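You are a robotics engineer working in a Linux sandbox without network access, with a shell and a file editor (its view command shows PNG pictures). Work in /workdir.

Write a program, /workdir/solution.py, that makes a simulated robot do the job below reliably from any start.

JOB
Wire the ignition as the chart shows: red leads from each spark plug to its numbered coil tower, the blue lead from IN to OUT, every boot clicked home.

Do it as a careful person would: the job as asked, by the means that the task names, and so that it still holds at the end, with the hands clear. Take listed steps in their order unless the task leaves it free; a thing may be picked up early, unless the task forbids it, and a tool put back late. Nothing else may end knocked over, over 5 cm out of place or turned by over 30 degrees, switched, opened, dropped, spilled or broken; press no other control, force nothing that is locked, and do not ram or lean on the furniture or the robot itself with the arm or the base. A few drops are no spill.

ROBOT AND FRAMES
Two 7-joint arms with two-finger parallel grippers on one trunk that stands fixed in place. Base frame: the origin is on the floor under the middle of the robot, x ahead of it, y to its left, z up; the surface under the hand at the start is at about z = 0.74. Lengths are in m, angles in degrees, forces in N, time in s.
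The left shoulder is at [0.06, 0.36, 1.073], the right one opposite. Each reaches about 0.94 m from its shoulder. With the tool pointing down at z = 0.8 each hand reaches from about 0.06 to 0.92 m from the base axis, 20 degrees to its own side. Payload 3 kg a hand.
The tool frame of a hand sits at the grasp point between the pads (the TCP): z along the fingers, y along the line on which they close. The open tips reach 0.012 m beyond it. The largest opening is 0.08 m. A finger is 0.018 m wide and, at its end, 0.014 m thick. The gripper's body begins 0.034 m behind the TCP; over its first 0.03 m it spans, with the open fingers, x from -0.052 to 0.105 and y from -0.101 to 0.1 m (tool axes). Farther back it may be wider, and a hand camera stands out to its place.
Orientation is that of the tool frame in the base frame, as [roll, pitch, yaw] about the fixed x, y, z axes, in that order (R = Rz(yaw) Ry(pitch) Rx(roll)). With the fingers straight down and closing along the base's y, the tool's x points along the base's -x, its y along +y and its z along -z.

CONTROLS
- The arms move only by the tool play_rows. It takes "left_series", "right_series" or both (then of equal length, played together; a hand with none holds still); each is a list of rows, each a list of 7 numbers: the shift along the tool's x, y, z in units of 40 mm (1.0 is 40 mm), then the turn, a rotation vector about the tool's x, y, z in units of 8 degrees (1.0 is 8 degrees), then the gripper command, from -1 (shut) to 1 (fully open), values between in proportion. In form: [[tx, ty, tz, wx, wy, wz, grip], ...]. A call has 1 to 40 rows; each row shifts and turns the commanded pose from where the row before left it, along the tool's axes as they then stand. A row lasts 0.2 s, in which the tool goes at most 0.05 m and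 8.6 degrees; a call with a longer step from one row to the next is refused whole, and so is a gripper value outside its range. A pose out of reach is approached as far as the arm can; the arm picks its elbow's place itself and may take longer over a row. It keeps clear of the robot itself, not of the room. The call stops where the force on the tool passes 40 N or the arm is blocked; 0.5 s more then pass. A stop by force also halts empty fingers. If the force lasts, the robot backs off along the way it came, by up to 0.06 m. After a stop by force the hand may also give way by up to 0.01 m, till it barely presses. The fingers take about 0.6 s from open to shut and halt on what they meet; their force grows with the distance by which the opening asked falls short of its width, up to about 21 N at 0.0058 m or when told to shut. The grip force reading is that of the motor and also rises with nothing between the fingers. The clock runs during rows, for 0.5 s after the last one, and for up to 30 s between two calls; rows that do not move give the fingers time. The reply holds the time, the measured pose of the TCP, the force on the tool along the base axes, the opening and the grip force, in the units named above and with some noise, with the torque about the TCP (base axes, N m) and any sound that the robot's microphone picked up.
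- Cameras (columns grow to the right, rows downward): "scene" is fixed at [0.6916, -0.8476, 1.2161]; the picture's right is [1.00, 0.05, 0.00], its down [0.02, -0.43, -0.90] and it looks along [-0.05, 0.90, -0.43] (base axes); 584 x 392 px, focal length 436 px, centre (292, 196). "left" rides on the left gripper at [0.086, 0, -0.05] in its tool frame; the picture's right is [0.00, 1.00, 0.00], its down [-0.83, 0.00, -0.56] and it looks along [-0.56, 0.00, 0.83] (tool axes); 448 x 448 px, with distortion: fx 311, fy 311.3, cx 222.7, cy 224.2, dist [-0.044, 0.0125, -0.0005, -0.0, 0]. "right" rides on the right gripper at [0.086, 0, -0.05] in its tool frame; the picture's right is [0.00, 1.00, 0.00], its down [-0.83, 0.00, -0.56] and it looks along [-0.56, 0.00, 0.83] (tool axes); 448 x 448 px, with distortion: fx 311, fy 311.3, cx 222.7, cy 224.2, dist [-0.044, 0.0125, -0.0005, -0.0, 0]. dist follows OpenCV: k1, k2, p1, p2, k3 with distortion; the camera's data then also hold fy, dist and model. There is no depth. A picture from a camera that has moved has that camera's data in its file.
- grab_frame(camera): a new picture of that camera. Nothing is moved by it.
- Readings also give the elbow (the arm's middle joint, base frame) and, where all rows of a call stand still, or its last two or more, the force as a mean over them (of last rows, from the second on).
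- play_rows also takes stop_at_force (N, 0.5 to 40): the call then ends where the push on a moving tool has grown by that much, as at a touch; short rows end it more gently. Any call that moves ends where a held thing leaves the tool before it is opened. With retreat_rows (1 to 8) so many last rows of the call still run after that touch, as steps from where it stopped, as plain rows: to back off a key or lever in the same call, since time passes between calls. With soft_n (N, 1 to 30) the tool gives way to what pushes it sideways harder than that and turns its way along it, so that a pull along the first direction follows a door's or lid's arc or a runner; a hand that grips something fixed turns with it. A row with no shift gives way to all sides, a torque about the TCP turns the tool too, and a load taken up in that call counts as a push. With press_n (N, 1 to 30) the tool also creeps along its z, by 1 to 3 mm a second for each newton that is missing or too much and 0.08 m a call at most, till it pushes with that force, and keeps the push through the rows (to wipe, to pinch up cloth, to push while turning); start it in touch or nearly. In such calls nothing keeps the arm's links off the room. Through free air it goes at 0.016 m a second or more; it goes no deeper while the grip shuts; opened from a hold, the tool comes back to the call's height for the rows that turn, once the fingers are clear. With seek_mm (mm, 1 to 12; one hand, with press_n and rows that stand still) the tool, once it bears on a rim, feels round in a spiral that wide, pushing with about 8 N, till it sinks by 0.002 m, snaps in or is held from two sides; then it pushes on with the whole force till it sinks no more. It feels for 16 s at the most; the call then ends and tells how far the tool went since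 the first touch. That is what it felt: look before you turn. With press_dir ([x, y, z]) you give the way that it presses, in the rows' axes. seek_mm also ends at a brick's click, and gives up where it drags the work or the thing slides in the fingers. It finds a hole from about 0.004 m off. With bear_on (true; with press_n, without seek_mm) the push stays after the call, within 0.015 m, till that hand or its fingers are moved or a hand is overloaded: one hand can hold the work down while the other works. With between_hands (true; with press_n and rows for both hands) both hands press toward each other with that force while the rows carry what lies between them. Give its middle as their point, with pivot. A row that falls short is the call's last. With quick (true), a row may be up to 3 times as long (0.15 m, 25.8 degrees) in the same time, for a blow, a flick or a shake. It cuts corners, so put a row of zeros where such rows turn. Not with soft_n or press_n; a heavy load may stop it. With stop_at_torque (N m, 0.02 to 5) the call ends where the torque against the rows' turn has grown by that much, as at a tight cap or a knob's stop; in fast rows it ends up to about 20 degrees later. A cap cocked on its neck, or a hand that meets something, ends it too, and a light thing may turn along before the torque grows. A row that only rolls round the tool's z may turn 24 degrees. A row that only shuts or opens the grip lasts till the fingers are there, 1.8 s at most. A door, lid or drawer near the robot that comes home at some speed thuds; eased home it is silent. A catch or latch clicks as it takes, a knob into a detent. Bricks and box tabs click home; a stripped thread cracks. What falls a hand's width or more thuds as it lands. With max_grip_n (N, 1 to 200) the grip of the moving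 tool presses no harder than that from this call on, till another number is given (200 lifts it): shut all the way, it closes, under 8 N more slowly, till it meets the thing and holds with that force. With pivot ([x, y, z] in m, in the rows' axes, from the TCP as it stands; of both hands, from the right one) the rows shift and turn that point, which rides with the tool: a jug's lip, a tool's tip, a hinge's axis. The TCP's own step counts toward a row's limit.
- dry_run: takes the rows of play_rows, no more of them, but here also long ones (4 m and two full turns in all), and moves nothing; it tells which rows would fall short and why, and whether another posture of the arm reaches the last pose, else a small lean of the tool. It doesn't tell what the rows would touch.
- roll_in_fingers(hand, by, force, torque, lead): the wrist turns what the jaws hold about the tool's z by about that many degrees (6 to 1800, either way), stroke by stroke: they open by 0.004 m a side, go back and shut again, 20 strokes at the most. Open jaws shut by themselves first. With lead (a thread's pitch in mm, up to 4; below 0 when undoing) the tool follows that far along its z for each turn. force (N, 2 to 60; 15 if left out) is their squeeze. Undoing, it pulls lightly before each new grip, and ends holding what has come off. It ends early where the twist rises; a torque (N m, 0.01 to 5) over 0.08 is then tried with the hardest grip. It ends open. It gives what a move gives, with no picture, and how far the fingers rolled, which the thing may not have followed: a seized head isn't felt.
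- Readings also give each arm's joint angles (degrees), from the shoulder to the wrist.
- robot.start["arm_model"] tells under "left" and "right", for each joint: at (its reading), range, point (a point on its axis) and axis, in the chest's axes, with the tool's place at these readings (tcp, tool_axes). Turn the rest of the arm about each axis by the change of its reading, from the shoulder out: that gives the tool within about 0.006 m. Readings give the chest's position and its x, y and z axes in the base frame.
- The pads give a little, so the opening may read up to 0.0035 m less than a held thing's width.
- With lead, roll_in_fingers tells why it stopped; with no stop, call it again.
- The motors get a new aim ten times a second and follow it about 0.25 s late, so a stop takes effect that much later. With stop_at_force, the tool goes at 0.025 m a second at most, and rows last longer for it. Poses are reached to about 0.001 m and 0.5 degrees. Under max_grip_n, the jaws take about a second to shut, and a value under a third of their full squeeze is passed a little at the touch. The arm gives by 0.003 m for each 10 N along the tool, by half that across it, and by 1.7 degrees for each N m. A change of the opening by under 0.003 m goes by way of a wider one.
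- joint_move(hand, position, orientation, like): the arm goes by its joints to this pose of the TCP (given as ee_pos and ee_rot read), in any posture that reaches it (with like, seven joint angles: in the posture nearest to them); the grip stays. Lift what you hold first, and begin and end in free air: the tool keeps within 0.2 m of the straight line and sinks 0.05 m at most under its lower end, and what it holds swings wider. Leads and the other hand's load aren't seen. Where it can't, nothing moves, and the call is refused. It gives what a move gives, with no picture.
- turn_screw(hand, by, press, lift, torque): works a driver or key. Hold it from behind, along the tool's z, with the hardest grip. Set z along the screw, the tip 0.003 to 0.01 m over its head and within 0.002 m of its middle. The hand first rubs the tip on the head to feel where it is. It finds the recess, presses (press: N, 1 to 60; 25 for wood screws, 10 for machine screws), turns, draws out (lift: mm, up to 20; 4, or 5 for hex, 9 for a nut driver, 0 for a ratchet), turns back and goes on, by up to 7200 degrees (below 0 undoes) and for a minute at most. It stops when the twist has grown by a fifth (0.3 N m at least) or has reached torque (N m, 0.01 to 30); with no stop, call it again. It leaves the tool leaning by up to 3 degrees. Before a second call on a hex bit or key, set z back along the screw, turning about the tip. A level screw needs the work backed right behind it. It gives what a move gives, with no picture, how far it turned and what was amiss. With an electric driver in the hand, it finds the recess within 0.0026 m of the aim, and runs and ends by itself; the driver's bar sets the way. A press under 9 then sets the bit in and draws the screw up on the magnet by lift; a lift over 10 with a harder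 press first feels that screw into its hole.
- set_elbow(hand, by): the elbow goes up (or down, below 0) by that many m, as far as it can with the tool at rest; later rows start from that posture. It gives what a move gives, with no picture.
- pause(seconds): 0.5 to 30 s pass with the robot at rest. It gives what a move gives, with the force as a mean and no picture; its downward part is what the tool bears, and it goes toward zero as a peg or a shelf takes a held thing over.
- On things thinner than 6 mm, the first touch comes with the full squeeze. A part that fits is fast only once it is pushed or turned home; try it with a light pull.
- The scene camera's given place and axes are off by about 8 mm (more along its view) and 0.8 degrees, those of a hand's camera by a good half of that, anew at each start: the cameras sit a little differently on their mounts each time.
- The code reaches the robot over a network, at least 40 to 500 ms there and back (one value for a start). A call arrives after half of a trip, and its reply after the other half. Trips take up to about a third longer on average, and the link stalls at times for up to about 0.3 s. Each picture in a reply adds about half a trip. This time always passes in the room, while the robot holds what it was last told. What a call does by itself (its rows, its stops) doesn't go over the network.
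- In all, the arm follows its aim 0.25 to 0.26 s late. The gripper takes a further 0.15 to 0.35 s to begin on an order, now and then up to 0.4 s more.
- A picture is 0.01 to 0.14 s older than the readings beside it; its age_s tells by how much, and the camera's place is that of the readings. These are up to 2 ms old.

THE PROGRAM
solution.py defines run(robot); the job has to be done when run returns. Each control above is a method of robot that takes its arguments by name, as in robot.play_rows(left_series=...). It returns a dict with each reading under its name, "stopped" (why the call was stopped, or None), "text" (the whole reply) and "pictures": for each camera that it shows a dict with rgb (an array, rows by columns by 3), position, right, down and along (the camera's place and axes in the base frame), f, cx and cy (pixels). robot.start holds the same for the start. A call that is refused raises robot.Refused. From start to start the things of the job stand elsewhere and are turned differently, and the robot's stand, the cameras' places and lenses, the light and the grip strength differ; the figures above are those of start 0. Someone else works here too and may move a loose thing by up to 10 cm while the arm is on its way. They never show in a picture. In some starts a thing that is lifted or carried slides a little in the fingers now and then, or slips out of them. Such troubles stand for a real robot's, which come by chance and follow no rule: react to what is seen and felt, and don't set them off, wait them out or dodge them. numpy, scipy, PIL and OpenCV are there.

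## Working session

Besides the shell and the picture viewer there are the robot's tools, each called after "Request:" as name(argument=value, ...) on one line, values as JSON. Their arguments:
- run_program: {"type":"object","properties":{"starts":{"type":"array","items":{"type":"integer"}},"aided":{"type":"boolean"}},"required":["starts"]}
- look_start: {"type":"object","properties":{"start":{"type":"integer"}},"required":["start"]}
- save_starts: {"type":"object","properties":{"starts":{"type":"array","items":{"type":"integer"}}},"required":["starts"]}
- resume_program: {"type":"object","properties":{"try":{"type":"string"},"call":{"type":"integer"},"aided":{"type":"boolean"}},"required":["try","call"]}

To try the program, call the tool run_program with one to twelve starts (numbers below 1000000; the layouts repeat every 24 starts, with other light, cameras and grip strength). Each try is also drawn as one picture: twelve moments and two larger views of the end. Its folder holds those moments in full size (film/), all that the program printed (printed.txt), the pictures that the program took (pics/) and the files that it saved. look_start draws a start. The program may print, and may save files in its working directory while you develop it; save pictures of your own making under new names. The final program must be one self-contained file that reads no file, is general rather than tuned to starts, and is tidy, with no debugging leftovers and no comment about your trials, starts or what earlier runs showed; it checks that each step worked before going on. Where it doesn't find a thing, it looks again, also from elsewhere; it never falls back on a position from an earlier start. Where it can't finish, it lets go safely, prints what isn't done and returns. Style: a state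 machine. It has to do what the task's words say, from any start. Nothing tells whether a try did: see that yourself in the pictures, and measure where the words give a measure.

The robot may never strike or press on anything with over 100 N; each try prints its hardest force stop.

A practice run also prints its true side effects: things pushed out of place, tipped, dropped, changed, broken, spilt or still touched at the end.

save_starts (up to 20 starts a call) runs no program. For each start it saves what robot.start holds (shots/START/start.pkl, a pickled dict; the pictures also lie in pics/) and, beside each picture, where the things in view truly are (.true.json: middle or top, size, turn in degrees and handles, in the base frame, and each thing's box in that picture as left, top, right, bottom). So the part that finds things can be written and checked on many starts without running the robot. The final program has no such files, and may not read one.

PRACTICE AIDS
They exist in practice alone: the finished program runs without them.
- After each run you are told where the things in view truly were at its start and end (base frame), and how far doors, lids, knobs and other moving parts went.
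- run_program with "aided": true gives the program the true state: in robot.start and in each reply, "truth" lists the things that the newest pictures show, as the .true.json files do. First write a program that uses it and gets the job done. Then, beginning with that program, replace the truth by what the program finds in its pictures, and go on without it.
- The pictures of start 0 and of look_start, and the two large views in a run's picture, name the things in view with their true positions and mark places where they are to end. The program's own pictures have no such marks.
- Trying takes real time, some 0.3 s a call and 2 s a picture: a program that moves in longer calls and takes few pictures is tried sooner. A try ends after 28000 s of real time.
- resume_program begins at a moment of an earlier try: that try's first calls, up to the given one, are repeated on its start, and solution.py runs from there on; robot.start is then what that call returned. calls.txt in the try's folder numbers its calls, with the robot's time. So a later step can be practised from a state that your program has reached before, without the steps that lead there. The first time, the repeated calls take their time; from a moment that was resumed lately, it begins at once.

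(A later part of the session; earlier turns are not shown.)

```bash
cd /workdir && cat src/e_plan.py
```

```text
# ----------------------------------------------------------------------------- choosing the next move
# Things are modelled as rows of balls: [x, y, z, radius].

WORK_Y = (TABLE_Y[0] + 0.09, TABLE_Y[1] - 0.09)
CARRY_Z, DRAG_Z = TABLE_Z + 0.11, TABLE_Z + 0.045
HAND_BOXES = np.array([[[-0.020, -0.101, -0.050], [0.020, 0.101, -0.034]],
                       [[-0.030, -0.103, -0.100], [0.030, 0.103, -0.050]],
                       [[-0.054, -0.018, -0.087], [-0.030, 0.018, -0.049]],
                       [[0.072, -0.020, -0.085], [0.104, 0.020, -0.047]],
                       [[-0.085, -0.085, -0.250], [0.085, 0.085, -0.125]]])


def hand_for(post):
    return "left" if post in PLUGS else "right"


def reach_cost(hand, poses):
    """0 for poses well within the arm's reach, infinite beyond it or beyond the wrist's turn."""
    down = axes_of(poses)[..., 2]
    outward = poses[..., :3] - 0.207 * down - SHOULDER * [1, SIDE[hand], 1]
    radial = unit(outward - down * (outward * down).sum(-1, keepdims=True))
    stretch = np.linalg.norm(outward - 0.088 * radial, axis=-1)
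    twist = SIDE[hand] * (poses[..., 3] - yaw_of(outward))
    within = (stretch < 0.703) & (twist > -198) & (twist < 110)
    return np.where(within, ramp(stretch, 0.675, 0.703) + 0.5 * ramp(twist, 95, 110), np.inf)


def balls(points, radii):
    return np.column_stack([points, np.broadcast_to(radii, len(points))])


def boot_balls(boot):
    stations = np.linspace(-0.021, 0.018, 8)
    return balls(boot.middle + np.outer(stations, boot.axis), np.interp(stations, *BOOT_PROFILE))


def board_balls(board):
    section = [(0.0, z) for z in np.linspace(TABLE_Z, BLOCK_TOP_Z, 11)] + [(x, BLOCK_TOP_Z) for x in (0.02, 0.04, 0.06)]
    walls = [(x, y, z) for x, z in section for y in np.linspace(*PLATE_Y, 66)]
    posts = [(-x, y, POST_Z) for y in POST_Y for x in (0.003, 0.012, 0.020, 0.028)]
    return np.vstack([balls(board.to_base(walls), 0.0),
                      balls(board.to_base(posts), np.tile([0.011, 0.007, 0.006, 0.004], len(POST_Y)))])


def clearances(poses, opening, things):
    """For each pose, the least distance to the things from the jaws and from the rest of the hand."""
    half = opening / 2
    fingers = [[[-0.0095, -half - 0.014, -0.008], [0.0095, half + 0.014, 0.012]],
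               [[-0.011, -half - 0.026, -0.034], [0.011, half + 0.026, -0.012]]]
    low, high = np.moveaxis(np.concatenate([fingers, HAND_BOXES]), 1, 0)
    things = things[cKDTree(poses[:, :2]).query(things[:, :2])[0] < 0.15]
    local = (things[:, :3] - poses[:, None, :3]) @ axes_of(poses)
    outside = np.abs(local[:, :, None] - (low + high) / 2) - (high - low) / 2
    distance = np.linalg.norm(np.maximum(outside, 0), axis=-1) + np.minimum(outside.max(axis=-1), 0)
    least = (distance - things[:, 3:]).min(axis=1, initial=1.0)
    return least[:, 0], least[:, 1:].min(axis=1)


def lowest_tcp(tilt):
    """The height of the TCP when the fingertips touch the table."""
    return TABLE_Z + 0.012 * np.cos(np.radians(tilt)) + 0.0095 * abs(np.sin(np.radians(tilt)))


@dataclass
class Move:
    """Take hold of a boot or a cable, then plug it onto a post or lay it down at a goal."""
    hand: str
    pose: np.ndarray
    opening: float
    cost: float
    lead: Lead
    boot: Boot = None
    post: int = None
    goal: np.ndarray = None
    height: float = CARRY_Z

    def route(self):
        heights = (min(self.height, CARRY_Z), self.height)
        return [lifted(pose, height) for pose, height in zip((self.pose, self.goal), heights)]


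def cheapest(moves):
    return min((move for move in moves if move and np.isfinite(move.cost)), key=lambda move: move.cost, default=None)


class Planner:
    """Picks the next move from one survey of the table."""

    def __init__(self, board, leads, tried):
        self.board, self.leads, self.tried = board, leads, tried
        seated = [boot_balls(end) for lead in leads for end in lead.ends if end.post is not None]
        self.solid = np.vstack([board_balls(board), *seated])

    def clutter(self, but=None):
        """All cables and loose boots, but for one lead or boot."""
        leads = [lead for lead in self.leads if lead is not but]
        return np.vstack([np.zeros((1, 4))] + [balls(lead.path, CABLE_RADIUS[lead.colour]) for lead in leads]
                         + [boot_balls(end) for lead in leads for end in lead.loose if end is not but])

    def grasp_cost(self, hand, pose, opening, clutter):
        cost = reach_cost(hand, pose)
        if np.isinf(cost):
            return np.inf
        descent = shifted(pose, np.outer([0.0, 0.02, 0.045], UP))
        solid = np.min(clearances(descent, opening, self.solid))
        jaws, rest = np.min(clearances(descent, opening, clutter), axis=1)
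        if solid < 0.004 or jaws < -0.001 or rest < -0.014:
            return np.inf
        repeats = sum(np.linalg.norm(pose[:3] - point) < 0.012 for point in self.tried)
        return float(cost + 0.7 * ramp(solid, 0.012, 0.004) + 2 * ramp(jaws, 0.005, -0.001)
                     + 1.5 * ramp(rest, 0.004, -0.014) + (np.inf if repeats > 2 else repeats))

    def boot_grasps(self, lead, boot):
        """The ways to take a boot from above, with the camera over its cable or over its mouth."""
        if boot.score < 0.55 or abs(boot.pitch) > 25:
            return []
        clutter = self.clutter(but=boot)
        own = cKDTree(lead.path_from(boot)[:4]).query(clutter[:, :3])[0] < 1e-6
        moves = []
        for hand, turn, lean in product(HANDS, (-360, -180, 0, 180, 360), (-12, 0, 8, 13, 18, 23)):
            tilt = -lean if turn % 360 else lean
            options = []
            for along, opening in product((-0.002, -0.007, 0.001), (0.036, 0.028, 0.023)):
                point = boot.middle + along * boot.axis
                pose = pose_at([*point[:2], max(point[2] + 0.006, lowest_tcp(tilt) + 0.001)], boot.yaw + turn, tilt)
                cost = 80 * abs(along + 0.002) + 40 * (0.036 - opening) + 0.02 * abs(lean - 12)
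                options.append(Move(hand, pose, opening, cost + self.grasp_cost(hand, pose, opening, clutter[~own]),
                                    lead, boot))
            moves.append(cheapest(options))
        return [move for move in moves if move]

    def cable_grasps(self, lead, index):
        near = lead.path[max(index - 5, 0):index + 6]
        point, way = lead.path[index], unit(lead.path[index + 1] - lead.path[index - 1])
        if abs(way[2]) > 0.45 or self.board.to_local(point)[0] < TABLE_FRONT + 0.005:
            return []
        clutter = self.clutter()
        clutter = clutter[cKDTree(near).query(clutter[:, :3])[0] > 1e-6]
        moves = []
        for hand, turn in product(HANDS, (-360, -180, 0, 180, 360)):
            options = []
            for tilt in (0, -14, 14):
                pose = pose_at([*point[:2], max(point[2] + 0.002, lowest_tcp(tilt))], yaw_of(way) + turn, tilt)
                cost = 0.04 * abs(tilt) + 0.002 * abs(pose[3]) + self.grasp_cost(hand, pose, 0.02, clutter)
                options.append(Move(hand, pose, 0.02, cost, lead))
            moves.append(cheapest(options))
        return [move for move in moves if move]

    def seated_grasp(self, lead, boot):
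        pose = pose_at(boot.middle - 0.002 * boot.axis + 0.005 * UP, boot.yaw, 14.0)
        return Move(hand_for(boot.post), pose, 0.03, 0.0, lead, boot)

    def wound_yaw(self, lead, boot, posts):
        """The boot's heading, counted in full turns such that turning it back leaves no loop in the lead."""
        partner = lead.partner(boot)
        first = wrap(partner.yaw - self.board.yaw)
        own = first + lead.turning(partner) + (-180 if posts[boot] > posts[partner] else 180)
        if partner.post is None:
            own -= 360 * round((own + first) / 720)
        return own + self.board.yaw

    def plug_move(self, grasps, posts):
        moves = []
        for grasp in grasps:
            boot, post = grasp.boot, posts[grasp.boot]
            facing = np.cos(np.radians(grasp.pose[3] - boot.yaw))
            yaw = self.board.yaw - (facing < 0) * 180 * SIDE[grasp.hand]
            lean = facing * grasp.pose[4] - boot.pitch
            if grasp.hand == hand_for(post) and 6 < lean < 27:
                goal = pose_at(self.board.before_post(post, HOME - 0.008), yaw, facing * lean)
                looped = abs(self.wound_yaw(grasp.lead, boot, posts) + yaw - grasp.pose[3] - self.board.yaw) > 180
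                cost = grasp.cost + 2 * reach_cost(grasp.hand, goal) + 2 * looped + 0.6 * (facing < 0)
                moves.append(replace(grasp, post=post, goal=goal, cost=cost))
        return cheapest(moves)

    def crowding(self, lead, middles, yaws):
        """How hard it would be to pick up boots of this lead that lie so."""
        def nearest(things, offsets):
            tree = cKDTree(things[:, :2])
            return np.min([tree.query((middles + a * heading(yaws) + b * heading(yaws + 90))[:, :2])[0]
                           for a, b in offsets], axis=0)

        x, y, _ = self.board.to_local(middles).T
        edge = np.min([x - TABLE_FRONT, y - TABLE_Y[0], TABLE_Y[1] - y], axis=0)
        others = self.clutter(but=lead)
        return (2.5 * ramp(nearest(others, [(0, 0)]), 0.055, 0.025)
                + 0.7 * ramp(nearest(others, [(-0.04, 0)]), 0.03, 0.01)
                + 4 * ramp(nearest(self.solid, [(0, b) for b in (-0.1, -0.05, 0, 0.05, 0.1)] + [(0.03, 0)]), 0.055, 0.015)
                + 1.5 * ramp(edge, 0.07, 0.035) + 20 * ramp(edge, 0.035, 0.0) + 20 * ramp(x, -0.02, 0.02))

    def strain(self, colour, partner_post, middles, yaws):
        """How badly boots that lie so would wait while the lead's other end is on its post."""
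        length = CABLE_LENGTH[colour]
        side = -1 if partner_post in (*PLUGS, IN) else 1
        x, y, _ = self.board.to_local(middles).T
        ahead, aside = x + 0.06 + 0.4 * length, side * (y - POST_Y[partner_post]) - 0.17 * length
        bearing, span = np.degrees(np.arctan2(aside, ahead)), np.hypot(ahead, aside) / length
        askew = np.abs(wrap(side * (yaws - self.board.yaw) - bearing + 10))
        return (3 * ramp(aside, 0.0, -0.1) + 1.5 * ramp(span, 0.42, 0.0) + ramp(span, 0.55, 0.85)
                + 2 * ramp(askew, 15, 150))

    def route_cost(self, move):
        start, end = move.route()
        poses = np.vstack([np.linspace(start, end, 12), move.goal])
        if np.min(clearances(poses, 0.02, self.solid)) < 0.004:
            return np.inf
        brushing = np.min(clearances(poses, 0.02, self.clutter(but=move.lead)))
        return 2 * ramp(brushing, 0.002, -0.012) + 0.5 * reach_cost(move.hand, poses).max()

    def best_route(self, moves):
        moves = sorted((move for move in moves if np.isfinite(move.cost)), key=lambda move: move.cost)[:80]
        return cheapest(replace(move, cost=move.cost + self.route_cost(move)) for move in moves)

    def pickup_cost(self, post, middles):
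        """Whether the hand that serves the post gets to boots that lie there."""
        return np.minimum(reach_cost(hand_for(post), pose_at(middles + [0.03, 0, 0])), 4.0)

    def lay_move(self, lead, boot, grasps, posts):
        """Carry a boot, held by itself or by its cable, to where the hand that serves its post can take it."""
        x, y, yaws = (grid.ravel() for grid in np.meshgrid(
            TABLE_FRONT + np.array([0.04, 0.055, 0.07, 0.09, 0.115, 0.14, 0.17]),
            np.arange(*WORK_Y, 0.02), np.arange(-90, 91, 15) + self.board.yaw))
        spots = self.board.to_base(np.column_stack([x, y, np.full(len(x), TABLE_Z + BOOT_RADIUS)]))
        partner = lead.partner(boot)
        worth = (self.crowding(lead, spots, yaws) + self.strain(lead.colour, posts[partner], spots, yaws)
                 + self.pickup_cost(posts[boot], spots) + np.linalg.norm(spots - boot.middle, axis=1))
        wound, path = self.wound_yaw(lead, boot, posts), lead.path_from(boot)
        moves = []
        for grasp, loop in product(grasps, (-360, 0, 360)):
            if grasp.boot:
                cable, overhang, bend = 0.0, 0.0, 0.0
                tilt = grasp.pose[4] - np.cos(np.radians(grasp.pose[3] - boot.yaw)) * boot.pitch
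            else:
                index = cKDTree(path).query(grasp.pose[:3])[1]
                cable = index * TRACE_STEP
                overhang = 0.85 * cable + BOOT_HALF
                bend, tilt = wrap(yaw_of(path[max(index - 5, 0)] - path[index]) - boot.yaw), grasp.pose[4]
            goals = pose_at(spots - overhang * heading(yaws), grasp.pose[3] + yaws - wound - bend + loop,
                            np.clip(tilt, -25, 23))
            goals[:, 2] = lowest_tcp(goals[0, 4]) + (0.002 if grasp.boot else 0.004)
            height = max(CARRY_Z, TABLE_Z + overhang + 0.03)
            costs = grasp.cost + worth + 10 * cable + reach_cost(grasp.hand, goals) + 2.5 * (loop != 0)
            costs[self.board.to_local(goals[:, :3])[:, 0] < TABLE_FRONT + 0.02] = np.inf
            if partner.post is not None:
                behind = goals[:, :3] - (0.02 if cable else BOOT_HALF + 0.03) * heading(yaws)
                behind[:, 2] = height
                costs[self.taut(partner, behind, CABLE_LENGTH[lead.colour] - cable - 0.025)] = np.inf
            moves += [replace(grasp, goal=goals[k], cost=costs[k], height=height) for k in np.argsort(costs)[:8]]
        return self.best_route(moves)

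    def hoist_move(self, lead, boot, posts, length):
        """Lift a boot that can't be taken by the cable within so much of it."""
        indices = list(range(len(lead.path)))[::1 if boot is lead.ends[0] else -1]
        grasps = []
        for index in indices[3:int(length / TRACE_STEP)]:
            if len(grasps) < 12:
                grasps += self.cable_grasps(lead, index)
        return self.lay_move(lead, boot, grasps, posts)

    @staticmethod
    def taut(seated, points, length):
        """Whether so much cable from a seated boot would pull on it when led to these points."""
        return np.linalg.norm(points - (seated.tail - 0.03 * seated.axis), axis=-1) > 0.93 * (length - 0.03)

    @staticmethod
    def trailed(boot, start, goals, length):
        """Where a boot ends when its cable is dragged from start to the goals: places, yaws, how far it is shoved."""
        chord = np.linalg.norm((boot.middle - start)[:2])
        places, shoved = np.tile(boot.middle, (len(goals), 1)), np.zeros(len(goals))
        for fingers in np.linspace(start, goals, 14)[1:]:
            away = (places - fingers) * [1, 1, 0]
            span = np.linalg.norm(away, axis=1)
            kept = np.clip(span, 0.85 * chord, max(chord, 0.85 * (length + BOOT_HALF)))
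            places, shoved = fingers + unit(away) * kept[:, None], shoved + np.maximum(kept - span, 0)
        memory = np.exp(-np.linalg.norm((places - boot.middle)[:, :2], axis=1) / 0.05)
        return places, yaw_of(away) + memory * wrap(boot.yaw - yaw_of(boot.middle - start)), shoved

    def drag_move(self, lead, boot, posts):
        """Drag a lead by its cable so that a boot that can't be taken comes into the open."""
        x, y = (grid.ravel() for grid in np.meshgrid(np.arange(-0.3, 0.16, 0.025), np.arange(-0.3, 0.31, 0.025)))
        moves = []
        for index in range(3, len(lead.path) - 3, 2):
            start = lead.path[index]
            goals = np.column_stack([start[0] + x, start[1] + y, np.full(len(x), TABLE_Z + 0.017)])
            depth, aside, _ = self.board.to_local(goals).T
            worth = 2 * np.hypot(x, y) + ramp(depth, TABLE_FRONT + 0.03, TABLE_FRONT - 0.02)
            front = TABLE_FRONT + 0.02 + 0.5 * TRACE_STEP * abs(index - len(lead.path) / 2) * (len(lead.loose) - 1)
            worth[(depth < front) | (depth > -0.08) | (aside < WORK_Y[0]) | (aside > WORK_Y[1])] = np.inf
            worth[np.hypot(x, y) < 0.04] = np.inf
            for end, steps in zip(lead.ends, (index, len(lead.path) - 1 - index)):
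                length = steps * TRACE_STEP
                if end.post is not None:
                    worth[self.taut(end, goals, length)] = np.inf
                    continue
                places, yaws, shoved = self.trailed(end, start, goals, length)
                worth += (1.0 if end is boot else 0.6) * self.crowding(lead, places, yaws) + 15 * shoved
                if end is boot:
                    moved = np.linalg.norm((places - boot.middle)[:, :2], axis=1)
                    worth += 3 * length + 4 * ramp(moved, 0.05, 0.02) + 0.15 * self.pickup_cost(posts[boot], places)
                    turn = wrap(yaw_of(places - goals) - yaw_of(boot.middle - start))
            for grasp in self.cable_grasps(lead, index) if np.isfinite(worth.min()) else []:
                poses = pose_at(goals, grasp.pose[3] + turn, grasp.pose[4])
                costs = grasp.cost + worth + reach_cost(grasp.hand, poses)
                moves += [replace(grasp, goal=poses[k], cost=costs[k] + 10 * (height - DRAG_Z), height=height)
                          for k in np.argsort(costs)[:3] for height in (DRAG_Z, CARRY_Z)]
        return self.best_route(moves)

    def lies_under(self, lead, other):
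        distance, nearest = cKDTree(other.path[:, :2]).query(lead.path[:, :2])
        crossing = distance < 0.006
        return crossing.any() and np.mean(other.path[nearest[crossing], 2] - lead.path[crossing, 2]) > 0

    def burying(self, pair, lead):
        """How much of a loose lead would lie under the one that joins this pair of posts."""
        points = np.vstack([[end.middle for end in lead.ends], lead.path[len(lead.path) // 2]])
        x, y, _ = self.board.to_local(points).T
        beside = np.maximum(y - POST_Y[pair[0]], POST_Y[pair[1]] - y)
        return float((ramp(beside, 0.08, 0.0) * ramp(x, -0.27, -0.2)).sum())

    def assignments(self, focus):
        """The leads to work on, the best first, with the post for each of their ends."""
        taken = {end.post for lead in self.leads for end in lead.ends}
        waiting = [lead for lead in self.leads if len(lead.loose) == 2]
        options = []
        for lead in self.leads:
            if len(lead.loose) == 1:
                seated = lead.partner(lead.loose[0])
                options.append((-10.0, lead, {seated: seated.post, lead.loose[0]: self.board.mate(seated.post)}))
        for lead, pair in product(waiting, self.board.pairs()):
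            if taken & set(pair) or (pair[0] == IN) != (lead.colour == "blue"):
                continue
            cost = sum(1.5 * self.lies_under(lead, other) + self.burying(pair, other)
                       for other in waiting if other is not lead)
            cost += abs(self.board.to_local(lead.path)[:, 1].mean() - POST_Y[list(pair)].mean())
            cost += 4 * ramp(CABLE_LENGTH[lead.colour] - np.ptp(POST_Y[list(pair)]), 0.21, 0.28)  # its loop takes room
            if focus and focus[0] == pair and cKDTree(lead.path).query(focus[1])[0] < 0.05:
                cost -= 5
            ends = lead.ends if lead.turning(lead.ends[0]) > 0 else lead.ends[::-1]
            options.append((cost, lead, dict(zip(ends, pair))))
        return [option[1:] for option in sorted(options, key=lambda option: option[0])]

    def freeing_move(self, lead, boot, posts):
        """Bring a boot that can't be taken into the open."""
        over_edge = self.board.to_local(boot.middle)[0] < TABLE_FRONT
        return (self.hoist_move(lead, boot, posts, 0.24 if over_edge else 0.07 * (boot.score > 0))
                or self.drag_move(lead, boot, posts))

    def next_move(self, lead, posts, laid_out):
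        """Plug a boot in if the lead lies well for it, else bring the lead into a better position."""
        wanted = {posts[boot] for boot in lead.loose}
        for other in self.leads:
            if wanted & {end.post for end in other.ends}:
                wrong = lead.partner(lead.loose[0])
                sure = other.loose and min(other.loose[0].score, lead.loose[0].score) > 0.75
                return self.lay_move(lead, wrong, [self.seated_grasp(lead, wrong)], posts) if sure else None
        grasps = {boot: self.boot_grasps(lead, boot) for boot in lead.loose}
        plugs = {boot: self.plug_move(grasps[boot], posts) for boot in lead.loose}
        strains = {boot: float(self.strain(lead.colour, posts[lead.partner(boot)], boot.middle, boot.yaw))
                   for boot in lead.loose}
        for boot in lead.loose:
            move = None if any(grasps.values()) or len(grasps) < 2 else self.drag_move(lead, boot, posts)
            move = None if grasps[boot] else move or self.freeing_move(lead, boot, posts)
            if move:
                return move
        waiting = min(lead.loose, key=strains.get)
        if len(lead.loose) == 1 and plugs[waiting]:
            return plugs[waiting]
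        if all(plugs.values()) and (laid_out or strains[waiting] < 1.5):
            return plugs[lead.partner(waiting)]
        for boot in sorted(lead.loose, key=lambda end: (bool(plugs[end]), -strains[end])):
            move = self.lay_move(lead, boot, grasps[boot], posts) or self.freeing_move(lead, boot, posts)
            if move:
                return move
        return None
```

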